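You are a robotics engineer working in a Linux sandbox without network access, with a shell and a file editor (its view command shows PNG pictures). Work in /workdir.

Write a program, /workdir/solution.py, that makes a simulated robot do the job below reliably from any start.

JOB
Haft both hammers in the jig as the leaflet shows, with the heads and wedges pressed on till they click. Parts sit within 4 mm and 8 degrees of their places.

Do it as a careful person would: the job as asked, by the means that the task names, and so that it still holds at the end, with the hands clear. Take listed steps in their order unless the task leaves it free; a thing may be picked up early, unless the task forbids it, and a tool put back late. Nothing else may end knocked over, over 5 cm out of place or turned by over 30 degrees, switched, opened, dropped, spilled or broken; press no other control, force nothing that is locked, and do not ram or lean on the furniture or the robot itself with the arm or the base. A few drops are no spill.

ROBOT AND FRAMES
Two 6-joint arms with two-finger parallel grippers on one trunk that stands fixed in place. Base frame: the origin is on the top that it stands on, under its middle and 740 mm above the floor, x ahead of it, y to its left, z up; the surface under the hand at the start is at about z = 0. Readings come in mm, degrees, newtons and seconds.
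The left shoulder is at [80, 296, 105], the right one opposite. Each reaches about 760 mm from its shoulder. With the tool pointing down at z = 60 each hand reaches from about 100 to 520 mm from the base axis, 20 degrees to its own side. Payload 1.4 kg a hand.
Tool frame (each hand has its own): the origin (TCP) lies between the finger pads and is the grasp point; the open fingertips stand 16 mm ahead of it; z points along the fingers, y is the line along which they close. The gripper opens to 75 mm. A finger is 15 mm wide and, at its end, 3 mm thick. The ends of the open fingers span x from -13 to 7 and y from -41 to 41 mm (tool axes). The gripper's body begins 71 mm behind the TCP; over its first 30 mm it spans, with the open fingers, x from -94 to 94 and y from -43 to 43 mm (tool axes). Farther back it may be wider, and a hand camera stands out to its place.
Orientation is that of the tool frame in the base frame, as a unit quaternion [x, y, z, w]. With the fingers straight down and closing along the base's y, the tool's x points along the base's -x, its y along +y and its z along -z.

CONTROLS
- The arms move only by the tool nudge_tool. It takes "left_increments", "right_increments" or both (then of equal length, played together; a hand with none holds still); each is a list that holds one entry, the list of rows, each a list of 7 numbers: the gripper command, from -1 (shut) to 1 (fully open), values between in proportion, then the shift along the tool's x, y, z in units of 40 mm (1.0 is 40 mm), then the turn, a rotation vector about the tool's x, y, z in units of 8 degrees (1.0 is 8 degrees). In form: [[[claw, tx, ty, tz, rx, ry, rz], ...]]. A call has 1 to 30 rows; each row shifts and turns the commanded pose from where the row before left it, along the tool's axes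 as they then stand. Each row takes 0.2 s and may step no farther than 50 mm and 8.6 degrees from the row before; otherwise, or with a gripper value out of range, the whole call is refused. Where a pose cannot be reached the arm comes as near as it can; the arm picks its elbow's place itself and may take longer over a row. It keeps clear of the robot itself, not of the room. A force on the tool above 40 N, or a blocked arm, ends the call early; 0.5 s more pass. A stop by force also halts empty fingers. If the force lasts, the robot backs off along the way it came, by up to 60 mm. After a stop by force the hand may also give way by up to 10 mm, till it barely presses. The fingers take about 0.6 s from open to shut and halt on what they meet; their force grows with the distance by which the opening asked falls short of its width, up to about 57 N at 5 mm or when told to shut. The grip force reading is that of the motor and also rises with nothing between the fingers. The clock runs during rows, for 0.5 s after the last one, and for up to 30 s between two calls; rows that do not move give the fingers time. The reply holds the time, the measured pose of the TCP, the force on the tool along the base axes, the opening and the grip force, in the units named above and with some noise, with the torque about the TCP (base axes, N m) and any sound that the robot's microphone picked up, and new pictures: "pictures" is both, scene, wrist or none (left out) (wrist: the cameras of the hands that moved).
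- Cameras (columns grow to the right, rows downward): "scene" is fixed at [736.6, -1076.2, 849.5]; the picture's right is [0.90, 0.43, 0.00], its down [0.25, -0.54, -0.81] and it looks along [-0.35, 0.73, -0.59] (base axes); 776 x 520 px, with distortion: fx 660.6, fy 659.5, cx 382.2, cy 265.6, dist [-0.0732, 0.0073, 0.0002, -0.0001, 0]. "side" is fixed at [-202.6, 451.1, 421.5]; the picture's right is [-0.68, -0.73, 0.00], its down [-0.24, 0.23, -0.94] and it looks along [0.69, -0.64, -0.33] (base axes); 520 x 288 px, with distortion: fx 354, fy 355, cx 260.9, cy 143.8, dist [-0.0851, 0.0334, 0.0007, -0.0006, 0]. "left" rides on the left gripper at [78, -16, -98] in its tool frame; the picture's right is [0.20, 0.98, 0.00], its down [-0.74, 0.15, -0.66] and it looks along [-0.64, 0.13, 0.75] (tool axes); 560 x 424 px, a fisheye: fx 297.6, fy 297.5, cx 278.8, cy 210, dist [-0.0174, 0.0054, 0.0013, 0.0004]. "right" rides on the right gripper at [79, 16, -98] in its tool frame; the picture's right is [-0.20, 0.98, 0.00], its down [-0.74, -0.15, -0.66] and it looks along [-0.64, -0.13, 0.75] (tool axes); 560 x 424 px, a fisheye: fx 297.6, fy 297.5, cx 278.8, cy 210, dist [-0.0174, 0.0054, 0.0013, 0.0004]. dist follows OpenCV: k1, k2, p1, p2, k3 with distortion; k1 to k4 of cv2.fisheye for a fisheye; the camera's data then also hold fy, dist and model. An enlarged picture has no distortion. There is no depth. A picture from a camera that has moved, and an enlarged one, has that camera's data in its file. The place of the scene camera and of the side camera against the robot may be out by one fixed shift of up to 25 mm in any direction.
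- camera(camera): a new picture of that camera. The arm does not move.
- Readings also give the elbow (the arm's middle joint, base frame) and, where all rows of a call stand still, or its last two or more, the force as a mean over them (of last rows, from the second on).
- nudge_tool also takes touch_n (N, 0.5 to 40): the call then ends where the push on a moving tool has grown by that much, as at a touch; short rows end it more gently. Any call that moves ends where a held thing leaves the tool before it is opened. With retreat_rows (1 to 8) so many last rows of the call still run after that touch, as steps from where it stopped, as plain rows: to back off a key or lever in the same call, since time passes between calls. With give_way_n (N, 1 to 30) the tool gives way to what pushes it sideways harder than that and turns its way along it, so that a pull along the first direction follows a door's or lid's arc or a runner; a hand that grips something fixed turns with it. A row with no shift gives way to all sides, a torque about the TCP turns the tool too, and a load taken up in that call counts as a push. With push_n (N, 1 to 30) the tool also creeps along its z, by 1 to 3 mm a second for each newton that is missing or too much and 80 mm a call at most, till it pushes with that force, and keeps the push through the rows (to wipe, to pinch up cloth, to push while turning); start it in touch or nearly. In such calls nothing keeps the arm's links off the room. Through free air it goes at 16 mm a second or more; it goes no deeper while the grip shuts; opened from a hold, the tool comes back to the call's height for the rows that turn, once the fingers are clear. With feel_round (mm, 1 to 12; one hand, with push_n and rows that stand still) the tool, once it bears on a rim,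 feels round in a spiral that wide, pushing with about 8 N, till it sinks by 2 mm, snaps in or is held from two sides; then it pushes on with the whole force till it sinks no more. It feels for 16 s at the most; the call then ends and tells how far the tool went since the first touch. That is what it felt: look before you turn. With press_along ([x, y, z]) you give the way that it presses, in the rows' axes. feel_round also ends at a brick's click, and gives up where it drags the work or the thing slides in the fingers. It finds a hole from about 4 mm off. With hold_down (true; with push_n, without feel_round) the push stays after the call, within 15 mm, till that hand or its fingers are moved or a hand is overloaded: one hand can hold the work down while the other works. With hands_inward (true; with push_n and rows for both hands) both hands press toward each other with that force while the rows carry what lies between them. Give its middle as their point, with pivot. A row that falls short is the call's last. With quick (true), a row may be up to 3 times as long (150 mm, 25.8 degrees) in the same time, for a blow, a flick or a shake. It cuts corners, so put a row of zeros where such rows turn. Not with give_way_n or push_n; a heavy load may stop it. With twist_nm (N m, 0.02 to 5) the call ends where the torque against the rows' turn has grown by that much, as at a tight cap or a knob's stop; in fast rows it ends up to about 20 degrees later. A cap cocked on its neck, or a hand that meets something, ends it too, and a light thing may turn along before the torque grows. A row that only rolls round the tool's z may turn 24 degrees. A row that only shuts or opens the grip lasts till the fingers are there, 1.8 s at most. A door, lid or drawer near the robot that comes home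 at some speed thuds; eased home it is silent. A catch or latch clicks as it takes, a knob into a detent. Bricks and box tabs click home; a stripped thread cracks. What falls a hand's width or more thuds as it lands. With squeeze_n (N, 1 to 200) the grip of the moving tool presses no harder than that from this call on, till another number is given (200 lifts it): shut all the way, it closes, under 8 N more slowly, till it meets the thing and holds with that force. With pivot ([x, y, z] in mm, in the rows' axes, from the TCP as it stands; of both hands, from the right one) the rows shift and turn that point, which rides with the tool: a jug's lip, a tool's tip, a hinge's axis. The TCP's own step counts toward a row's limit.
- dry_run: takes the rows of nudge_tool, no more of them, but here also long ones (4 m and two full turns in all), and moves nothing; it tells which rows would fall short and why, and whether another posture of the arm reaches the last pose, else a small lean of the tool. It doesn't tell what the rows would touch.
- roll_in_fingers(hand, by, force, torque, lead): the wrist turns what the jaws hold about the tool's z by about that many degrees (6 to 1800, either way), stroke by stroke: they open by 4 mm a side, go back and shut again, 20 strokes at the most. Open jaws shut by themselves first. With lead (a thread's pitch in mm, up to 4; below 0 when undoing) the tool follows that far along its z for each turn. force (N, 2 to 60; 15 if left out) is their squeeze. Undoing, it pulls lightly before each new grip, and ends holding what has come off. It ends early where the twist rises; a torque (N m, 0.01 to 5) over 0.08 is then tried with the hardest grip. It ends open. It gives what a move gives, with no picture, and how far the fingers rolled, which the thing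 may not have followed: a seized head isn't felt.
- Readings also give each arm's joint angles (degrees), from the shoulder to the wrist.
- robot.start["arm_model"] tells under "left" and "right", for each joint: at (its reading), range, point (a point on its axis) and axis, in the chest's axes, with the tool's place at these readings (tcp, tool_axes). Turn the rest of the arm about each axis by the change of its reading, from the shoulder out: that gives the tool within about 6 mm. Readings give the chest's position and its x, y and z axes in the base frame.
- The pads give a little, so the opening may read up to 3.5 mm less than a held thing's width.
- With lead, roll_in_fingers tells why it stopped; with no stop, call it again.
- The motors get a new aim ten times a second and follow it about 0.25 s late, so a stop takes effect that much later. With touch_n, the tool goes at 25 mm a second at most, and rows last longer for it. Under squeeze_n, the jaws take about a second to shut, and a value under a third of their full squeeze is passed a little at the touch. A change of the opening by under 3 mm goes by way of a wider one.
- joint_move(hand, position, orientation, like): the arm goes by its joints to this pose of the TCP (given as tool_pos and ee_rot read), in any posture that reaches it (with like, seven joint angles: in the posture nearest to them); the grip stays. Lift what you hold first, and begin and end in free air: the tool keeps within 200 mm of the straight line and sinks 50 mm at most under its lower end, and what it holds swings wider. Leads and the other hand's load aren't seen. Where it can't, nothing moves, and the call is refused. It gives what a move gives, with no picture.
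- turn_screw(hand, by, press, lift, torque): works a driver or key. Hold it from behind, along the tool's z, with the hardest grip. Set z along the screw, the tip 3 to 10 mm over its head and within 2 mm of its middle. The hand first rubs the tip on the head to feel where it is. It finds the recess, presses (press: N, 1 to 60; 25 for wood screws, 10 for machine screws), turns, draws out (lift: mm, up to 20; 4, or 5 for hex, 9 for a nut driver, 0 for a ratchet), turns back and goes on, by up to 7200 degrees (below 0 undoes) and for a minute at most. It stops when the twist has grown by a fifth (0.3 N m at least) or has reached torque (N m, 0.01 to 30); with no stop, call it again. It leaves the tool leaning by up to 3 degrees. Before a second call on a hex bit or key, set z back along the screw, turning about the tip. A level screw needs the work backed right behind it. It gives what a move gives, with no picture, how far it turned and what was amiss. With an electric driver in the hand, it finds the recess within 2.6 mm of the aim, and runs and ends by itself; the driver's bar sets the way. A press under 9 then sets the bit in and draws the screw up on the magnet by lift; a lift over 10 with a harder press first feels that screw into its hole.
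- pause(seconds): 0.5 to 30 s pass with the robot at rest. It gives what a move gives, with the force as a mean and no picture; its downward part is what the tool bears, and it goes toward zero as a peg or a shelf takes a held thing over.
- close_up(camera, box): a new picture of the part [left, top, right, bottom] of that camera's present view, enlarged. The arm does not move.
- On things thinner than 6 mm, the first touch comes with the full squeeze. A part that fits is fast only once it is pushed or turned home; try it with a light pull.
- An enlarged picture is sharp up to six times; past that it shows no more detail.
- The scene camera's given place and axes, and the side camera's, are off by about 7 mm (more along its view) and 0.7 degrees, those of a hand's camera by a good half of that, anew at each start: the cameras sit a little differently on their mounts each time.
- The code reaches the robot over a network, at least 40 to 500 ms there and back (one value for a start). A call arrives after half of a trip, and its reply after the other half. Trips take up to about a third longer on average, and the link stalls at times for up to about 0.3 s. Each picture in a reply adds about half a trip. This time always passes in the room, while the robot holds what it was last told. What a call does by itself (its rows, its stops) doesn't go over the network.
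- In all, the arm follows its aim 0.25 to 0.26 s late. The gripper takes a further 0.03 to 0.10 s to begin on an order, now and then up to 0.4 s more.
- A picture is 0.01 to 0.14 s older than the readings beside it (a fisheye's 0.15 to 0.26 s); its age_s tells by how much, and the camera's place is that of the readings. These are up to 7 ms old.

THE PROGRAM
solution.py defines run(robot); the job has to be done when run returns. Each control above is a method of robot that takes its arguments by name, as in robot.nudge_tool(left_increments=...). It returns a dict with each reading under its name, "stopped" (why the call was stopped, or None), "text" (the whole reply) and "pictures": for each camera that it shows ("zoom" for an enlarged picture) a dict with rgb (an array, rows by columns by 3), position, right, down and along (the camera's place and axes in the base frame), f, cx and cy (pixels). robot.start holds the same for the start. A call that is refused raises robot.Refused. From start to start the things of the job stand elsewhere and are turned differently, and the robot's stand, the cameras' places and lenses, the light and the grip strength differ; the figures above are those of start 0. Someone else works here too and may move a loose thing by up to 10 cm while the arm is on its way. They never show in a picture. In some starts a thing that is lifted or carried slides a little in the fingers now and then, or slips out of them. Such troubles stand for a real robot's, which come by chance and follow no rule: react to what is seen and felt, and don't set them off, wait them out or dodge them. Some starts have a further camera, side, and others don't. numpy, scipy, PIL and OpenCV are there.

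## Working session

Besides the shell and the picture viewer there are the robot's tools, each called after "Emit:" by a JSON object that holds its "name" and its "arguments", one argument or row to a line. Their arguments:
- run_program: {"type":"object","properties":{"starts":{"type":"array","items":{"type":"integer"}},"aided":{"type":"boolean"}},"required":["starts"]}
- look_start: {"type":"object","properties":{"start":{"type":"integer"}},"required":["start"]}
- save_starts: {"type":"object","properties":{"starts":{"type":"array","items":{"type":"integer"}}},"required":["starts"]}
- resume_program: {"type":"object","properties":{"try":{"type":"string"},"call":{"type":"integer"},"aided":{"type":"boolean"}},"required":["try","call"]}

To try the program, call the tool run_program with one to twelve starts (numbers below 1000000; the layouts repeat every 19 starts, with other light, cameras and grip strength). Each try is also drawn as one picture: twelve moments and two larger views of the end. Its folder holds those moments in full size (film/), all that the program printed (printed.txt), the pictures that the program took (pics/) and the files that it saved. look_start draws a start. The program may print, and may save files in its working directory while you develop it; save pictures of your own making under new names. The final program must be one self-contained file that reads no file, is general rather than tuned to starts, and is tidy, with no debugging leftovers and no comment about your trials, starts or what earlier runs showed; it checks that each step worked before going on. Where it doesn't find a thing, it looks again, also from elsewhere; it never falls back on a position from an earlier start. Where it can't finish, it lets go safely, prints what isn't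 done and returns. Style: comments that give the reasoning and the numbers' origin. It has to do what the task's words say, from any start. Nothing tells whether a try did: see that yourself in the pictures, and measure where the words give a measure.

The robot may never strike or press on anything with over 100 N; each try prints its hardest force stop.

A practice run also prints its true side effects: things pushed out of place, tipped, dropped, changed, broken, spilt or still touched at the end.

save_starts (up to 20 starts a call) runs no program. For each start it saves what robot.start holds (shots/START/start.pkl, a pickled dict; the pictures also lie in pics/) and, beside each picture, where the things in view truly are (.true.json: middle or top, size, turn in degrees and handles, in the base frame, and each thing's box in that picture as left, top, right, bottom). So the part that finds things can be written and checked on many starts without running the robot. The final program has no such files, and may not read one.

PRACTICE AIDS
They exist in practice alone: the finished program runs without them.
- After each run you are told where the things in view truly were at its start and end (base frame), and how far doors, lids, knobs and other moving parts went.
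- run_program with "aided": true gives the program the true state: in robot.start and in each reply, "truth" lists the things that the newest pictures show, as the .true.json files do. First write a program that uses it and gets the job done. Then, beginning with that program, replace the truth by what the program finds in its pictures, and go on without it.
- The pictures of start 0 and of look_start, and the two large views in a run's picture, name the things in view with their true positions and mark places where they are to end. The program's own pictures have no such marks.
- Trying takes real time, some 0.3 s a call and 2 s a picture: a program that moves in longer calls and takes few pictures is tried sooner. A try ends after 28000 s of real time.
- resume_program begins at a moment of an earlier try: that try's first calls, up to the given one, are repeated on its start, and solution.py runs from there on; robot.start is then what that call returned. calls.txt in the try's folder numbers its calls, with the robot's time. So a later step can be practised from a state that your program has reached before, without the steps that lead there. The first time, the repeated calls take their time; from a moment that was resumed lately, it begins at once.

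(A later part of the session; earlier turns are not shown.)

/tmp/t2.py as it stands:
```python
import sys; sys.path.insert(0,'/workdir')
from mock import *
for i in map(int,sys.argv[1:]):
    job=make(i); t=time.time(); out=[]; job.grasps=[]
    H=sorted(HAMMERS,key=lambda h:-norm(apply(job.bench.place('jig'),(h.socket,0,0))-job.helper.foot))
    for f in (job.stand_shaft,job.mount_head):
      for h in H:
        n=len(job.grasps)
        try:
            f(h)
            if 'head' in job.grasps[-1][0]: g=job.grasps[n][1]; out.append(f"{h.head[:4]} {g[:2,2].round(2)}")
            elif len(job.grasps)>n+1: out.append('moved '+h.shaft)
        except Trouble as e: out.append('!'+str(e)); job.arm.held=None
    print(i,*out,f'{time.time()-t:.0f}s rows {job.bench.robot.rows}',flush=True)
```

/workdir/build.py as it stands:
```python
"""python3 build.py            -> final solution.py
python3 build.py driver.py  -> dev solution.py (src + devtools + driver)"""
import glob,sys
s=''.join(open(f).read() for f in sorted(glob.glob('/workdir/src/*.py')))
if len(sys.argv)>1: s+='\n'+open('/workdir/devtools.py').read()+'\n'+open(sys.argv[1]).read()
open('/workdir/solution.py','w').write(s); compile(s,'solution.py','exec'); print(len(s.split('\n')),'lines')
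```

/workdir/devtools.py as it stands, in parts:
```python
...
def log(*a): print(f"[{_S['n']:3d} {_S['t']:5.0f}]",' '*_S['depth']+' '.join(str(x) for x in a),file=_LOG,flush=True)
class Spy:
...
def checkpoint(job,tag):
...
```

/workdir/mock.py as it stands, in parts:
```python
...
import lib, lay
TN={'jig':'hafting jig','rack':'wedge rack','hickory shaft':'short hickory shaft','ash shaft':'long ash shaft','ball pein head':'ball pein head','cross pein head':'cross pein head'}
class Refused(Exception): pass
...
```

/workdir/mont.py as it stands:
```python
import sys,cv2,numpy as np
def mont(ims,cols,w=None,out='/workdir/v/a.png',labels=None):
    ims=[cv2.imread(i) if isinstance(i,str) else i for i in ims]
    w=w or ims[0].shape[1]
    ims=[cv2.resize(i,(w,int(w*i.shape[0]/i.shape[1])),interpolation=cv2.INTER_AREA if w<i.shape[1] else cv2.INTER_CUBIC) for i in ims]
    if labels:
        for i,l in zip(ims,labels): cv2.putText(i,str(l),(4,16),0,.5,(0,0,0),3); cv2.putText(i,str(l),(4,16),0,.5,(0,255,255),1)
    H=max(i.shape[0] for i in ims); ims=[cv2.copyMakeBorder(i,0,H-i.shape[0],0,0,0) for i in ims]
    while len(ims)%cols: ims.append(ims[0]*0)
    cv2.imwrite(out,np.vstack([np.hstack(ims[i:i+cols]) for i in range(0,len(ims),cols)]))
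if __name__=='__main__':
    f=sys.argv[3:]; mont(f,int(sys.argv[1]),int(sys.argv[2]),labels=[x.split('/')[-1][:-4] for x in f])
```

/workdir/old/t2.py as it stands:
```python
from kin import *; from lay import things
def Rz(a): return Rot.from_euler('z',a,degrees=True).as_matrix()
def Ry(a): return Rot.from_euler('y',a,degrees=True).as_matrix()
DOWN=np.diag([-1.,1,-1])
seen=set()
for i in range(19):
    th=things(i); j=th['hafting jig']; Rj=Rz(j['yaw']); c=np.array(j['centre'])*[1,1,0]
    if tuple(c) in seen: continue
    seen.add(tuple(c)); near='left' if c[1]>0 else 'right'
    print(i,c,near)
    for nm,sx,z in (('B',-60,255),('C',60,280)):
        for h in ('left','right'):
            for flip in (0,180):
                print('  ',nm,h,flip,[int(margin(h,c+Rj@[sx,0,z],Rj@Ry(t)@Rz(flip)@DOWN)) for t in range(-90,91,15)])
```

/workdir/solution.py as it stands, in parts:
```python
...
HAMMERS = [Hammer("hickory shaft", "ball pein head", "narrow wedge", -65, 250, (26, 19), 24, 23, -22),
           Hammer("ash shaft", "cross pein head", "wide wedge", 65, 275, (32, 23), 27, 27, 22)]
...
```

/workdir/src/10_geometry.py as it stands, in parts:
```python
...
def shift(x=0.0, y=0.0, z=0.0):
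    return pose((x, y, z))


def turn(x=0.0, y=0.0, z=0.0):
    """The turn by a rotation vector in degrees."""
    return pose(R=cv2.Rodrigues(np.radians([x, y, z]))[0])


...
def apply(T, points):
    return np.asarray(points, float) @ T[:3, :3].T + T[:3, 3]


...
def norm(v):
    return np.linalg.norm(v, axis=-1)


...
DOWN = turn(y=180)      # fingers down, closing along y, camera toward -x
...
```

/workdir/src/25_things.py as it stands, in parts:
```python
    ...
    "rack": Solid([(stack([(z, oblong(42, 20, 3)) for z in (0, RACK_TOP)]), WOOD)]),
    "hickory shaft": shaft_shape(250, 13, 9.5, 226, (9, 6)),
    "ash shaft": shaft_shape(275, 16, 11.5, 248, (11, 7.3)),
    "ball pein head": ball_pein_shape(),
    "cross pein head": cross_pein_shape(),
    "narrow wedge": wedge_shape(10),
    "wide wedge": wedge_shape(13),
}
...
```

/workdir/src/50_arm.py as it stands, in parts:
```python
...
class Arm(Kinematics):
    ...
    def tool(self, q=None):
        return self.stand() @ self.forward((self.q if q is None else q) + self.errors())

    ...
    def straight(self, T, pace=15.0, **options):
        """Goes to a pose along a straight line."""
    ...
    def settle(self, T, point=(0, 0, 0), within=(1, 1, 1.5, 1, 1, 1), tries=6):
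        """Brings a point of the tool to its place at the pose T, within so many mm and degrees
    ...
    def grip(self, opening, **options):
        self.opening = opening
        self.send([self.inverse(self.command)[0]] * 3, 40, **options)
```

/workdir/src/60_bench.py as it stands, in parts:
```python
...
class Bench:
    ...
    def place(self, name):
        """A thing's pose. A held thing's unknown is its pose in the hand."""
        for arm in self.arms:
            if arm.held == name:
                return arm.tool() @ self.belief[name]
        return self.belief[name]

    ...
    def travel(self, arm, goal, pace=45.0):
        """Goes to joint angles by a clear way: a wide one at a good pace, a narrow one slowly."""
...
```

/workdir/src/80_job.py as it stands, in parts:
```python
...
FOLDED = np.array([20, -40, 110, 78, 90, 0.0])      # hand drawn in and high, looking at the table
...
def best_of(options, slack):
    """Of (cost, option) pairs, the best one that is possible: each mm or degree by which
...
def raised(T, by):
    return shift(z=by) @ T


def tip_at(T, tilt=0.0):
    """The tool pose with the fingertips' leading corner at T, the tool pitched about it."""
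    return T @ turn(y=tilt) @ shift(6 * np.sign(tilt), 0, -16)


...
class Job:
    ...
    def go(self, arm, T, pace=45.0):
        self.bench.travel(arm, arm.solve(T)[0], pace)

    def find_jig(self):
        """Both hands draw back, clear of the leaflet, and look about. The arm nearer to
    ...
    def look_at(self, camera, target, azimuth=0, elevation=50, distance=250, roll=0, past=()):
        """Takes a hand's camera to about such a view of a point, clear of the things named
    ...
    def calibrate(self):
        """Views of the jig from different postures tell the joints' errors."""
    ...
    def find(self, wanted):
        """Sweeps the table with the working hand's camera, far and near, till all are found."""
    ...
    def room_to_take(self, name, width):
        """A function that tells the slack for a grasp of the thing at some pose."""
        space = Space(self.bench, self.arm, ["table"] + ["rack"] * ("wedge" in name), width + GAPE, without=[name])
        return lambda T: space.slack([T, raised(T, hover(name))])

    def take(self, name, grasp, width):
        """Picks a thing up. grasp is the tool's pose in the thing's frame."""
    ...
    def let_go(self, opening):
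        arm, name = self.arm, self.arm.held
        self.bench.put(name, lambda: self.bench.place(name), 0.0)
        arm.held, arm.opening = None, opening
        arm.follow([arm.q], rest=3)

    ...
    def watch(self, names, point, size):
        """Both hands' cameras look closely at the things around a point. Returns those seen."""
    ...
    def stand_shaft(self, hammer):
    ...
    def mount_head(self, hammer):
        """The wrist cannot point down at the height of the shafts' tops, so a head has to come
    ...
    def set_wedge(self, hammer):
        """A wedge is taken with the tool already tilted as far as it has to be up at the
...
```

```bash
cd /workdir; cat > d3.py <<'E'
def rack_test(job):
    b,arm=job.bench,job.arm
    job.find(['rack','hickory shaft'])
    b.travel(job.helper,FOLDED)
    to_take=job.room_to_take('rack',40)
    g=best_of([(abs(t),turn(z=y)@tip_at(shift(z=6)@DOWN,t)) for y in(0,180) for t in(0,-10,10,-20,20)],lambda g:to_take(b.place('rack')@g))
    try:
        job.take('rack',g,40); log('rack truth',_S['truth']['wedge rack'])
        T=raised(arm.tool(),-40); arm.straight(raised(T,3),10); arm.settle(T,(0,0,10),(3,3,1,2,2,2),3); job.let_go(62); arm.straight(raised(arm.tool(),45))
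    except Trouble as e:
        log('T',e); arm.held=None; arm.grip(62); arm.straight(raised(arm.tool(),45))
    job.find(['rack'])
    name='wide wedge'; to_take=job.room_to_take(name,13)
    g=best_of([(abs(t),turn(z=y)@tip_at(shift(z=18)@DOWN,t)) for y in(0,180) for t in(0,-10,10,-20,20)],lambda g:to_take(b.place(name)@g))
    job.take(name,g,13)
    for k,T in enumerate((shift(330,-30,200)@turn(z=30)@DOWN,shift(330,-30,200)@turn(z=-60)@DOWN)):
        job.go(arm,T@turn(y=-20))
        p=apply(b.place(name),(0,0,10))
        if not k: job.look_at(job.side_eye,p,0,0,130)
        job.watch([name],p,25)
def run(robot):
    job=Job(Spy(robot))
    try:
        job.find_jig(); job.calibrate()
        if abs(job.bench.place('jig')[1,3]+230)<30: return rack_test(job)
        job.find(['rack','hickory shaft','ash shaft','ball pein head','cross pein head'])
        checkpoint(job,'found')
        H=sorted(HAMMERS,key=lambda h:-norm(apply(job.bench.place('jig'),(h.socket,0,0))-job.helper.foot))
        for h in H:
            job.stand_shaft(h)
            p=apply(job.bench.place(h.shaft),(0,0,h.length-8))
            job.look_at(job.side_eye,p,0,45,200); job.look_at(job.eye,p,0,30,140); job.watch([h.shaft],p,22)
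        checkpoint(job,'shafts')
        for h in H: job.mount_head(h)
        checkpoint(job,'heads')
        for h in H: job.set_wedge(h)
    except Exception: log(_tb.format_exc()); print(_tb.format_exc()[-200:])
E
python3 build.py d3.py
```

```text
1675 lines
```

Emit:
{"name": "run_program", "arguments": {
  "starts": [11,0,9,5],
  "aided": true
}}

```text
start 11: the program ran to its end; ended at 102 s after 62 calls; force stops 0; side effects: none; picture: runs/014_start11/film.png
truly, at the start (base frame, mm): short hickory shaft middle [312.0, -45.0, 9.0], turned -87.0 degrees; long ash shaft middle [347.0, -393.0, 11.0], turned -90.0 degrees; ball pein head middle [320.0, 85.0, 12.0], turned 76.0 degrees; narrow wedge middle [204.0, -285.0, 23.0], turned -97.0 degrees; cross pein head middle [218.0, -583.0, 14.0], turned 71.0 degrees; wide wedge middle [198.0, -328.0, 23.0], turned -97.0 degrees; hafting jig middle [339.0, -230.0, 37.0], turned -90.0 degrees; leaflet middle [599.0, -234.0, 133.0], turned -91.0 degrees; wedge rack middle [201.0, -307.0, 11.0], turned -97.0 degrees
truly, at the end (base frame, mm): short hickory shaft middle [312.0, -45.0, 9.0], turned -87.0 degrees; long ash shaft middle [347.0, -393.0, 11.0], turned -90.0 degrees; ball pein head middle [320.0, 85.0, 12.0], turned 76.0 degrees; narrow wedge middle [202.0, -285.0, 23.0], turned -97.0 degrees; cross pein head middle [218.0, -583.0, 14.0], turned 71.0 degrees; wide wedge middle [197.0, -328.0, 23.0], turned -97.0 degrees; wedge rack middle [199.0, -306.0, 11.0], turned -97.0 degrees; hafting jig middle [339.0, -230.0, 37.0], turned -90.0 degrees
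ver(name)))
                        ~~~~~~~~~~~~~~~~~~^~~~~~~
ValueError: matmul: Input operand 1 does not have enough dimensions (has 0, gufunc core with signature (n?,k),(k,m?)->(n?,m?) requires 1)

start 0: the program ran to its end; ended at 150 s after 77 calls; force stops 0; side effects: none; picture: runs/014_start0/film.png
truly, at the start (base frame, mm): short hickory shaft middle [196.0, -76.0, 9.0], turned -46.0 degrees; long ash shaft middle [523.0, -245.0, 11.0], turned -45.0 degrees; ball pein head middle [148.0, 6.0, 12.0], turned -151.0 degrees; narrow wedge middle [252.0, -153.0, 23.0], turned -30.0 degrees; cross pein head middle [596.0, -296.0, 14.0], turned -145.0 degrees; wide wedge middle [290.0, -174.0, 23.0], turned -30.0 degrees; hafting jig middle [402.0, -135.0, 37.0], turned -45.0 degrees; wedge rack middle [271.0, -164.0, 11.0], turned -30.0 degrees; leaflet middle [572.0, 61.0, 133.0], turned -45.0 degrees
truly, at the end (base frame, mm): short hickory shaft middle [196.0, -76.0, 9.0], turned -46.0 degrees; long ash shaft middle [523.0, -245.0, 11.0], turned -45.0 degrees; ball pein head middle [148.0, 6.0, 12.0], turned -151.0 degrees; narrow wedge middle [252.0, -153.0, 23.0], turned -30.0 degrees; cross pein head middle [596.0, -296.0, 14.0], turned -145.0 degrees; wide wedge middle [290.0, -174.0, 23.0], turned -30.0 degrees; hafting jig middle [402.0, -135.0, 37.0], turned -45.0 degrees; leaflet middle [572.0, 61.0, 133.0], turned -45.0 degrees; wedge rack middle [271.0, -164.0, 11.0], turned -30.0 degrees
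8, in g
    try: return f(s,*a,**k)
                ~^^^^^^^^^^
  File "solution.py", line 1277, in find
    raise Trouble(f"not found: {', '.join(missing)}")
<run_path>.Trouble: not found: ash shaft

start 9: the program ran to its end; ended at 656 s after 321 calls; force stops 0; side effects: none; picture: runs/014_start9/film.png
truly, at the start (base frame, mm): short hickory shaft middle [492.0, 206.0, 9.0], turned -144.0 degrees; long ash shaft middle [250.0, -28.0, 11.0], turned -135.0 degrees; ball pein head middle [544.0, 310.0, 12.0], turned 7.0 degrees; narrow wedge middle [312.0, 258.0, 23.0], turned -139.0 degrees; cross pein head middle [129.0, -63.0, 14.0], turned 49.0 degrees; wide wedge middle [279.0, 229.0, 23.0], turned -139.0 degrees; wedge rack middle [295.0, 243.0, 11.0], turned -139.0 degrees; hafting jig middle [360.0, 93.0, 37.0], turned -135.0 degrees; leaflet middle [541.0, -95.0, 133.0], turned -136.0 degrees
truly, at the end (base frame, mm): short hickory shaft middle [407.0, 138.0, 139.0], turned -134.0 degrees; long ash shaft middle [314.0, 46.0, 152.0], turned -135.0 degrees; ball pein head middle [408.0, 138.0, 252.0], turned -135.0 degrees; narrow wedge middle [407.0, 138.0, 265.0], turned -136.0 degrees; cross pein head middle [311.0, 43.0, 276.0], turned -133.0 degrees; wide wedge middle [314.0, 46.0, 290.0], turned -136.0 degrees; hafting jig middle [361.0, 92.0, 37.0], turned -135.0 degrees; leaflet middle [541.0, -95.0, 133.0], turned -136.0 degrees; wedge rack middle [296.0, 244.0, 11.0], turned -137.0 degrees

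start 5: the program ran to its end; ended at 343 s after 206 calls; force stops 0; side effects: none; picture: runs/014_start5/film.png
truly, at the start (base frame, mm): short hickory shaft middle [230.0, -62.0, 9.0], turned -49.0 degrees; long ash shaft middle [523.0, -245.0, 11.0], turned -45.0 degrees; ball pein head middle [164.0, -5.0, 12.0], turned 67.0 degrees; narrow wedge middle [338.0, -245.0, 23.0], turned -10.0 degrees; cross pein head middle [543.0, -405.0, 14.0], turned 135.0 degrees; wide wedge middle [381.0, -253.0, 23.0], turned -10.0 degrees; wedge rack middle [360.0, -249.0, 11.0], turned -10.0 degrees; hafting jig middle [402.0, -135.0, 37.0], turned -45.0 degrees; leaflet middle [582.0, 44.0, 133.0], turned -45.0 degrees
truly, at the end (base frame, mm): short hickory shaft middle [357.0, -89.0, 139.0], turned -52.0 degrees; long ash shaft middle [449.0, -181.0, 152.0], turned -46.0 degrees; ball pein head middle [164.0, -5.0, 12.0], turned 67.0 degrees; narrow wedge middle [338.0, -245.0, 23.0], turned -10.0 degrees; cross pein head middle [452.0, -184.0, 276.0], turned -44.0 degrees; wide wedge middle [381.0, -253.0, 23.0], turned -10.0 degrees; hafting jig middle [402.0, -135.0, 37.0], turned -45.0 degrees; wedge rack middle [360.0, -249.0, 11.0], turned -10.0 degrees; leaflet middle [582.0, 44.0, 133.0], turned -45.0 degrees
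return f(s,*a,**k)
                ~^^^^^^^^^^
  File "solution.py", line 1294, in take
    raise Trouble(f"the {name} is not where it was")
<run_path>.Trouble: the ball pein head is not where it was
```

View /workdir/runs/014_start9/film.png

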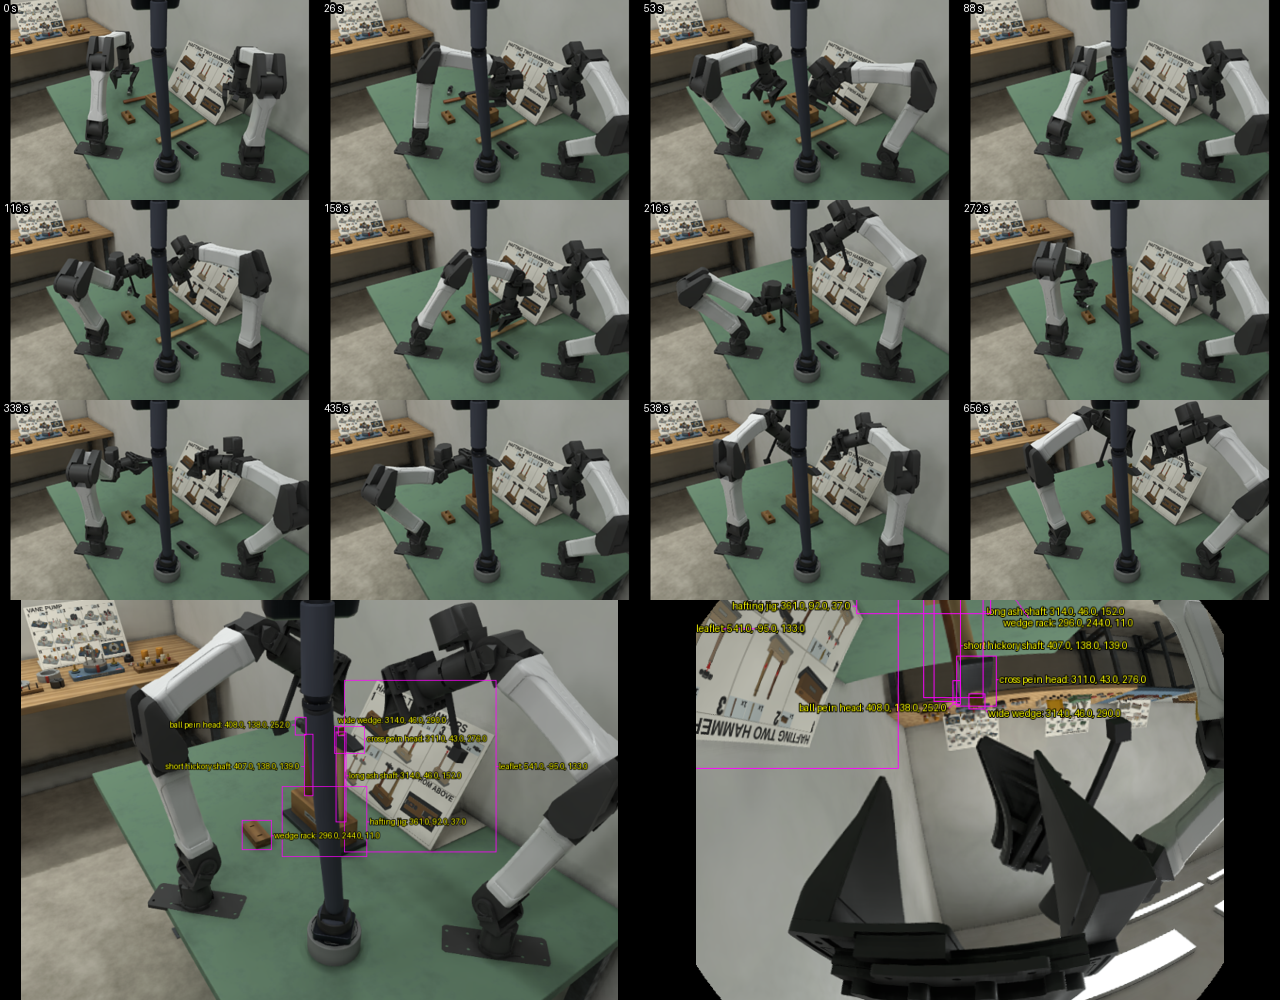

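```bash
cd /workdir
sed -n '/CHECKPOINT heads/,$p' runs/014_start9/log.txt | cut -c1-190
```

```text
[233   495] CHECKPOINT heads call 233
[233   495] >> set_wedge hickory shaft cpu 74
[234   501]  travel right [ 20. -40. 110.  78.  90.   0.] dq [-0.4  0.4 -0.1  0.3  0.2 -0. ] F [-0.2, 1.5, -2.0] w 75.0
[234   501]  >> take narrow wedge   cpu 74
[235   508]   travel left [-12. -23. 145.  29.  48. -49.] dq [ 0.   0.3 -0.2  0.1  0.2  0.2] F [-2.5, -2.3, -1.6] w 26.1
[236   508]   see left narrow wedge True ['0.97/68'] x [ 0.5 -0.3 -1.7 -0.2  0.2  1.6] at [319.1 259.7  22.8] err [ 7.1  1.7 -0.2] true yaw -139.0 tilt 0 yaw -137.7 tilt 0.3
[237   510]   straight [313.4 265.8  52.7]  miss [1.2 0.3 0.6] dq [ 0.1  0.5 -0.7  0.5  0.1 -0.3] F [0.4, 1.3, 1.9] w 26.1
[238   512]   straight [313.4 265.8  41.7]  miss [ 0.5  0.1 -0.3] dq [ 0.1  0.4 -0.3  0.2  0.2  0.1] F [0.1, 1.2, 2.0] w 26.1
[238   512]   settle True miss [0.5 0.1 0.7] [0.1 0.4 0.1] trim [0. 0. 0. 0. 0. 0.] calls 0
[239   514]   grip (0,) 2.6 58.5
[240   516]   straight [313.4 265.8  62.7]  miss [-0.2 -0.3 -1.3] dq [ 0.1  0.7 -0.4  0.4  0.1  0. ] F [-0.3, 0.9, -2.5] w 2.6
[241   516]   see left narrow wedge True ['0.52/75', '0.66/74'] x [-2.5  5.3 -1.8  2.   3.9  4.8] at [322.8 257.8  40.3] err [ 9.8 -1.2 -3.7] true yaw -138.0 tilt 1 yaw -133.0 tilt 4.3
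[241   516]  >> enter   ['ball pein head', 'hickory shaft']    cpu 76
[242   523]   travel left [ 16.   7.  59.  74.  65. -19.] dq [ 0.1  0.5 -0.8  0.4  0.   0. ] F [-1.7, 0.7, -2.8] w 2.6
[243   528]   travel right [ 22.  11.  72.  46.  35. -34.] dq [ 0.4 -0.4  0.7 -0.1  0.2  0.1] F [-3.1, -1.1, -1.9] w 75.0
[244   528]   see left ball pein head True ['0.74/160'] x [-0.2 -0.  -0.8  0.1  0.2 -0.4] at [414.1 138.1 252.5] err [ 7.1 -0.9  0.5] true yaw -136.0 tilt 1 yaw -135.6 tilt 0.9
[244   528]   see left hickory shaft True ['0.91/114'] x [ 0.3 -1.1  0.6  0.1 -0.  -0.1] at [413.1 138.4 139.5] err [6.1 0.4 0.5] true yaw -134.0 tilt 0 yaw -132.3 tilt 0.3
[244   528]   see left narrow wedge True ['0.58/48', '0.65/54'] x [ 1.3  0.3 -3.1 -1.4 -0.8 -1.4] at [414.9 136.  298.9] err [10.9 -4.  -6.1] true yaw -136.0 tilt 5 yaw -133.3 tilt 1.8
[245   528]   see right ball pein head True ['0.88/104'] x [ 0.2 -1.8 -1.3  0.  -0.4  0.1] at [414.2 138.3 252.7] err [ 7.2 -0.7  0.7] true yaw -136.0 tilt 1 yaw -135.6 tilt 1.0
[245   528]   see right hickory shaft True ['1.00/32'] x [ 0.   0.2 -0.1 -0.  -0.  -0.5] at [413.2 138.4 139.4] err [6.2 0.4 0.4] true yaw -134.0 tilt 0 yaw -132.8 tilt 0.3
[245   528]   see right narrow wedge True ['0.48/103', '0.72/79'] x [-0.9 -6.4  7.2  1.5 -0.8 -0.7] at [410.9 140.7 306.1] err [6.9 0.7 1.1] true yaw -136.0 tilt 5 yaw -133.9 tilt 1.6
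[246   533]   straight [409.4 142.7 304.2]  miss [ 2.6 -2.6 -1.4] dq [ 0.3  1.  -0.9  0.2  0.1  0.3] F [2.7, -0.3, 2.5] w 2.6
[247   533]   see left ball pein head True ['0.78/160'] x [ 0.   0.4 -0.2  0.   0.1 -0.1] at [414.2 138.3 252.7] err [ 7.2 -0.7  0.7] true yaw -136.0 tilt 1 yaw -135.6 tilt 1.0
[247   533]   see left hickory shaft True ['0.94/111'] x [ 0.3 -1.1  0.6  0.  -0.   0.3] at [413.2 138.5 139.4] err [6.2 0.5 0.4] true yaw -134.0 tilt 0 yaw -132.5 tilt 0.3
[247   533]   see left narrow wedge True ['0.67/46', '0.78/37'] x [0.5 4.  0.5 1.6 0.4 0.7] at [418.4 133.1 285.6] err [ 9.4 -1.9  1.6] true yaw -135.0 tilt 4 yaw -132.2 tilt 1.2
[248   533]   see right ball pein head True ['0.89/104'] x [-0.6 -0.6 -0.   0.  -0.1 -0. ] at [414.3 138.4 252.8] err [ 7.3 -0.6  0.8] true yaw -136.0 tilt 1 yaw -135.7 tilt 1.0
[248   533]   see right hickory shaft True ['1.00/33'] x [ 0.   0.  -0.  -0.1 -0.  -0.1] at [413.2 138.5 139.4] err [6.2 0.5 0.4] true yaw -134.0 tilt 0 yaw -132.7 tilt 0.3
[248   533]   see right narrow wedge True ['0.76/90', '0.77/86'] x [-1.4 -4.7 -0.8 -2.7  0.2 -0.5] at [416.2 135.  285.2] err [7.2 0.  1.2] true yaw -135.0 tilt 4 yaw -133.0 tilt 2.0
[249   538]   straight [409.3 144.3 297.9]  miss [ 1.6 -1.2 -1.4] dq [ 0.1  0.8 -0.8  0.5  0.1  0.1] F [2.1, -0.7, 2.8] w 2.6
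[250   538]   see left ball pein head True ['0.80/157'] x [-2.1  0.2 -0.4  0.   0.1  0.2] at [414.4 138.7 252.8] err [ 7.4 -0.3  0.8] true yaw -136.0 tilt 1 yaw -135.7 tilt 1.1
[250   538]   see left hickory shaft True ['0.97/95'] x [ 0.1 -1.   0.6  0.  -0.  -0. ] at [413.3 138.8 139.4] err [6.3 0.8 0.4] true yaw -134.0 tilt 0 yaw -132.8 tilt 0.3
[250   538]   see left narrow wedge True ['0.72/46', '0.84/38'] x [-0.3  2.9  1.8  1.5  0.8  0.8] at [416.  135.  281.3] err [ 9.  -1.   3.3] true yaw -135.0 tilt 4 yaw -132.1 tilt 0.8
[251   538]   see right ball pein head True ['0.91/104'] x [-0.4 -0.3  0.  -0.  -0.1  0.1] at [414.4 138.7 252.9] err [ 7.4 -0.3  0.9] true yaw -136.0 tilt 1 yaw -135.7 tilt 1.0
[251   538]   see right hickory shaft True ['1.00/35'] x [ 0.1 -0.1 -0.  -0.1 -0.1 -0.1] at [413.3 138.8 139.4] err [6.3 0.8 0.4] true yaw -134.0 tilt 0 yaw -132.9 tilt 0.3
[251   538]   see right narrow wedge True ['0.79/78', '0.79/76'] x [-0.  -2.7  0.1 -2.   0.1 -0.7] at [414.4 136.4 281.4] err [7.4 0.4 3.4] true yaw -135.0 tilt 4 yaw -132.7 tilt 1.3
[261   553]   settle False miss [ 0.8 -0.2  2. ] [ 1.7 -0.9  0.3] trim [ 0.  -0.7  1.1 -0.6 -0.2 -0.1] calls 10
[262   555]   push 0 at [407.9 145.  284.3] off [ 0.8  0.2 -0.9] dq [-0.   0.1  0.1 -0.2  0.  -0.3] F [0.1, -1.0, 0.7] w 2.6
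[262   555]  >> lower    cpu 83
[263   556]   straight [407.8 146.1 279.8]  miss [ 3.  -0.8  4. ] dq [-0.2 -0.1 -0.1 -1.  -0.5  0.1] F [3.2, -1.3, 5.3] w 2.6
[263   556]   short 4.207060712101992
[263   556]  >> press  cpu 83
[264   558]   TEXT heard: snap
[264   558]   push 4 at [416.1 139.2 254.8] off [ 0.2  0.7 -1.9] dq [ 0.1 -0.   0.3 -0.1  0.4 -0.2] F [2.1, -0.3, 6.2] w 2.6
[265   560]  >> let_go  cpu 83
[267   564]  straight [412.2 144.8 320.9]  miss [-0.3  0.1 -1.7] dq [ 0.  -0.2  0.6 -0.2 -0.1 -0.2] F [-3.5, 1.8, -5.6] w 26.5
[268   564]  see left ball pein head True ['0.80/161'] x [ 0.6  0.7 -1.  -0.1  0.  -0.3] at [414.4 138.7 252.9] err [6.4 0.7 0.9] true yaw -135.0 tilt 1 yaw -135.8 tilt 1.0
[268   564]  see left narrow wedge True ['1.00/55'] x [ 2.6 -0.3 -3.5  1.  -0.1 -2.4] at [415.4 137.4 265.2] err [ 8.4 -0.6  0.2] true yaw -136.0 tilt 0 yaw -135.5 tilt 2.2
[269   564]  see right ball pein head True ['0.86/104'] x [-0.1  0.  -0.2 -0.  -0.1  0.1] at [414.5 138.7 252.9] err [6.5 0.7 0.9] true yaw -135.0 tilt 1 yaw -135.7 tilt 1.0
[269   564]  see right narrow wedge True ['1.00/62'] x [ 0.2 -1.1  0.4 -0.6 -0.5  0.4] at [414.6 138.1 265.6] err [7.6 0.1 0.6] true yaw -136.0 tilt 0 yaw -135.1 tilt 1.7
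[269   564] >> set_wedge ash shaft cpu 84
[270   570]  travel right [ 20. -40. 110.  78.  90.   0.] dq [-0.2 -0.1 -0.3  0.4  0.2 -0. ] F [0.4, 1.2, 0.5] w 75.0
[270   570]  >> take wide wedge   cpu 84
[271   577]   travel left [ -8. -37. 156.  25.  47. -41.] dq [ 0.  -0.  -0.4  0.2  0.1 -0.2] F [1.6, -1.5, 0.7] w 26.5
[272   577]   see left wide wedge True ['0.89/72'] x [-0.   0.2 -1.1 -0.6 -1.3  1.8] at [286.5 231.   22.8] err [ 7.5  2.  -0.2] true yaw -138.0 tilt 2 yaw -137.3 tilt 1.2
[273   579]   straight [280.2 238.2  52. ]  miss [-0.5 -1.1  0.1] dq [ 0.3  0.  -0.1  0.1  0.2  0.5] F [-0.1, 1.7, 2.6] w 26.5
[274   580]   straight [280.2 238.2  41. ]  miss [ 0.1 -1.4  0.3] dq [ 0.4  0.3 -0.2  0.   0.1  0.5] F [0.3, 0.7, 1.6] w 26.5
[275   582]   settle True miss [ 0.3 -0.4 -0. ] [0.5 0.6 0.2] trim [ 0.   0.   0.   0.1 -0.2 -0.3] calls 1
[276   583]   grip (0,) 2.5 59.1
[277   586]   straight [280.2 238.2  62. ]  miss [ 0.4  0.8 -0.9] dq [ 0.3  0.3 -0.2  0.1  0.7 -0. ] F [0.8, -1.3, -1.5] w 2.5
[278   586]   see left wide wedge False ['0.60/67', '0.61/69'] x [-2.3  2.1  1.2  1.1  3.5  4.1] 
[278   586]  >> enter   ['cross pein head', 'ash shaft']    cpu 86
[279   594]   travel left [44. -7. 73. 62. 91.  2.] dq [-0.2  0.1  0.1 -0.1 -0.4 -0.1] F [-0.3, 2.0, -3.8] w 2.5
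[280   597]   travel right [ 47. -19.  78.  66.  85.  -4.] dq [-0.1  0.   0.4  0.2 -0.3 -0.3] F [-0.4, -1.6, -3.3] w 75.0
[281   597]   see left cross pein head True ['0.75/148'] x [ 0.4  1.   0.1  2.6 -0.4 -0.6] at [320.1  43.6 275.9] err [ 9.1  0.6 -0.1] true yaw -133.0 tilt 0 yaw -132.5 tilt 1.1
[281   597]   see left ash shaft True ['0.83/108'] x [-0.1 -0.5 -0.3  0.1 -0.1  0. ] at [322.   47.5 152.4] err [7.  1.5 0.4] true yaw -134.0 tilt 0 yaw -132.5 tilt 0.6
[281   597]   see left wide wedge True ['0.64/44', '0.66/41'] x [-0.6  5.4  0.7  3.2  0.8  2.3] at [325.4  46.9 326.8] err [9.4 1.9 0.8] true yaw -133.0 tilt 1 yaw -131.6 tilt 0.2
[282   597]   see right cross pein head True ['0.73/154'] x [ 2.   0.2 -1.1  0.7  0.  -0.1] at [319.9  43.3 276.2] err [8.9 0.3 0.2] true yaw -133.0 tilt 0 yaw -132.7 tilt 0.7
[282   597]   see right ash shaft True ['0.93/76'] x [ 0.4  0.1  0.6 -0.1 -0.  -0. ] at [321.9  47.4 152.4] err [6.9 1.4 0.4] true yaw -134.0 tilt 0 yaw -132.5 tilt 0.6
[282   597]   see right wide wedge True ['1.00/73'] x [-2.2  0.4  0.4 -0.6  0.   0.1] at [325.6  46.4 327.1] err [9.6 1.4 1.1] true yaw -133.0 tilt 1 yaw -131.6 tilt 0.3
[283   603]   straight [315.8  54.6 328.8]  miss [ 2.1  0.3 -0.3] dq [-0.5  0.7 -0.8  0.6 -0.5  0. ] F [1.6, -2.1, 3.4] w 2.5
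[284   603]   see left cross pein head True ['0.74/151'] x [-1.3  0.6  0.   0.3 -0.4  0.1] at [320.1  43.4 276. ] err [9.1 0.4 0. ] true yaw -133.0 tilt 0 yaw -132.7 tilt 0.4
[284   603]   see left ash shaft True ['0.81/106'] x [ 0.2 -0.4 -0.2  0.1 -0.2  0. ] at [322.1  47.7 152.3] err [7.1 1.7 0.3] true yaw -134.0 tilt 0 yaw -132.4 tilt 0.7
[284   603]   see left wide wedge True ['0.76/45', '0.83/42'] x [-0.2  2.5 -0.3  0.5  0.4  1.2] at [326.6  46.2 311.4] err [11.6  0.2  0.4] true yaw -134.0 tilt 1 yaw -131.4 tilt 0.4
[285   603]   see right cross pein head True ['0.74/141'] x [ 0.6  0.   0.2  0.1  0.1 -0. ] at [320.1  43.4 276.2] err [9.1 0.4 0.2] true yaw -133.0 tilt 0 yaw -132.8 tilt 0.4
[285   603]   see right ash shaft True ['0.95/77'] x [ 0.4 -0.1  0.4 -0.1 -0.  -0.1] at [322.1  47.6 152.3] err [7.1 1.6 0.3] true yaw -134.0 tilt 0 yaw -132.4 tilt 0.7
[285   603]   see right wide wedge True ['1.00/77'] x [-2.1 -2.8  0.1 -1.2 -0.3  0.1] at [324.7  47.7 311.8] err [9.7 1.7 0.8] true yaw -134.0 tilt 1 yaw -131.4 tilt 1.6
[286   607]   straight [316.2  55.2 322.5]  miss [2.  0.5 0.1] dq [-0.3  0.7 -1.   0.7 -0.1 -0.2] F [0.8, -2.1, 1.8] w 2.5
[287   607]   see left cross pein head True ['0.77/144'] x [-0.5 -0.3  0.1  0.  -0.3  0. ] at [320.2  43.5 276.1] err [9.2 0.5 0.1] true yaw -133.0 tilt 0 yaw -132.8 tilt 0.4
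[287   607]   see left ash shaft True ['0.91/94'] x [-0.1 -0.3 -0.1  0.1  0.  -0.1] at [322.1  47.7 152.3] err [7.1 1.7 0.3] true yaw -134.0 tilt 0 yaw -132.6 tilt 0.7
[287   607]   see left wide wedge True ['0.78/46', '0.83/41'] x [-0.1  2.7 -0.1  2.3  0.1  1. ] at [325.5  48.4 306. ] err [9.5 1.4 1. ] true yaw -135.0 tilt 1 yaw -132.0 tilt 1.1
[288   607]   see right cross pein head True ['0.82/128'] x [ 0.4 -0.1  0.2  0.1  0.   0. ] at [320.2  43.5 276.2] err [9.2 0.5 0.2] true yaw -133.0 tilt 0 yaw -132.8 tilt 0.3
[288   607]   see right ash shaft True ['0.92/64'] x [ 0.4 -0.1  0.4 -0.1 -0.  -0. ] at [322.1  47.7 152.4] err [7.1 1.7 0.4] true yaw -134.0 tilt 0 yaw -132.6 tilt 0.7
[288   607]   see right wide wedge True ['1.00/72'] x [-3.2 -0.5 -0.4  0.1  0.   0.3] at [325.3  48.5 306.1] err [9.3 0.5 1.1] true yaw -135.0 tilt 1 yaw -131.8 tilt 1.0
[298   622]   settle False miss [ 0.7  0.6 -0.4] [ 0.3  1.5 -0.5] trim [ 0.  -0.3  0.2  0.   0.3  0.1] calls 10
[299   624]   push 0 at [317.7  56.4 315.3] off [0.9 0.5 3.7] dq [-0.2  0.1 -0.7  0.1 -0.   0.2] F [0.1, -0.8, 2.4] w 2.5
[301   626]   see left cross pein head True ['0.76/144'] x [-0.4 -0.3  0.2  0.  -0.3  0.1] at [320.3  43.5 276.2] err [9.3 0.5 0.2] true yaw -133.0 tilt 0 yaw -132.8 tilt 0.3
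[301   626]   see left ash shaft True ['0.81/84'] x [-0.2 -0.2 -0.1  0.1  0.1 -0.2] at [322.2  47.8 152.3] err [7.2 1.8 0.3] true yaw -134.0 tilt 0 yaw -132.8 tilt 0.7
[301   626]   see left wide wedge True ['0.77/35', '0.89/35'] x [-0.1  1.3  3.7  1.8  0.   0.1] at [325.6  48.8 305.9] err [9.6 0.8 4.9] true yaw -136.0 tilt 3 yaw -132.8 tilt 1.6
[302   626]   see right cross pein head True ['0.89/137'] x [-0.4  0.1  0.   0.1 -0.2 -0. ] at [320.3  43.5 276.3] err [9.3 0.5 0.3] true yaw -133.0 tilt 0 yaw -132.8 tilt 0.2
[302   626]   see right ash shaft True ['0.81/63'] x [-0.   0.1  0.1 -0.   0.   0. ] at [322.2  47.8 152.4] err [7.2 1.8 0.4] true yaw -134.0 tilt 0 yaw -132.8 tilt 0.7
[302   626]   see right wide wedge True ['0.93/71'] x [-1.3 -1.3 -0.6 -0.6 -0.1  0.2] at [324.9  49.5 305.7] err [8.9 1.5 4.7] true yaw -136.0 tilt 3 yaw -132.7 tilt 2.0
[312   641]   settle False miss [0.8 0.  1.8] [-0.7  2.7 -1.1] trim [ 0.  -0.5  0.3 -0.2  0.3  0.1] calls 10
[313   643]   push 0 at [319.3  55.7 311. ] off [ 1.6 -0.6  1.8] dq [-0.1  0.2 -0.4 -0.1  0.   0.2] F [0.8, -1.2, 2.3] w 2.5
[313   643]  >> lower    cpu 95
[314   645]   straight [317.7  55.5 304.7]  miss [ 0.4 -0.1  4.4] dq [-0.4  0.2 -0.9  0.3 -0.8  0.2] F [1.5, 0.1, 2.4] w 2.5
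[315   646]   straight [318.   55.  303.1]  miss [ 0.  -0.1  5.7] dq [-0.3 -0.4 -0.3 -0.4 -0.6  0.2] F [2.0, -1.0, 2.7] w 2.5
[315   646]   short 5.949381583446552
[315   646]  >> press  cpu 95
[316   648]   TEXT heard: snap
[316   648]   push 4 at [325.   49.2 281.7] off [ 0.   1.9 -2.1] dq [-0.2  0.   0.1  0.3  0.1 -0.1] F [-1.3, 0.5, 2.3] w 2.5
[317   650]  >> let_go  cpu 95
[319   654]  straight [321.  60. 347.]  miss [ 1.8  1.9 -0. ] dq [-0.6 -0.3  0.5 -0.5 -0.4 -0.1] F [-1.7, 0.3, -3.5] w 26.6
[320   654]  see left cross pein head True ['0.75/141'] x [ 0.4  0.1 -0.5 -0.1 -0.1 -0.3] at [320.4  43.5 276.2] err [9.4 0.5 0.2] true yaw -133.0 tilt 0 yaw -132.9 tilt 0.3
[320   654]  see left wide wedge True ['0.79/76'] x [ 2.8 -0.3  0.8 -2.6  3.2  1.6] at [324.9  47.6 296.5] err [10.9  1.6  6.5] true yaw -136.0 tilt 0 yaw -131.3 tilt 3.3
[321   654]  see right cross pein head True ['0.90/124'] x [ 0.1  0.2 -0.2  0.1 -0.2 -0.3] at [320.5  43.6 276.2] err [9.5 0.6 0.2] true yaw -133.0 tilt 0 yaw -133.0 tilt 0.2
[321   654]  see right wide wedge True ['0.82/72'] x [-0.5 -0.4 -0.1  0.5  0.1 -0. ] at [324.5  48.  296.6] err [10.5  2.   6.6] true yaw -136.0 tilt 0 yaw -131.3 tilt 3.1
```

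```bash
cd /workdir; python3 mont.py 4 480 runs/014_start9/ov_{236,241,244,245,250,251,268,269,278,287,288,320}_*.jpg
```

```text
(no output)
```

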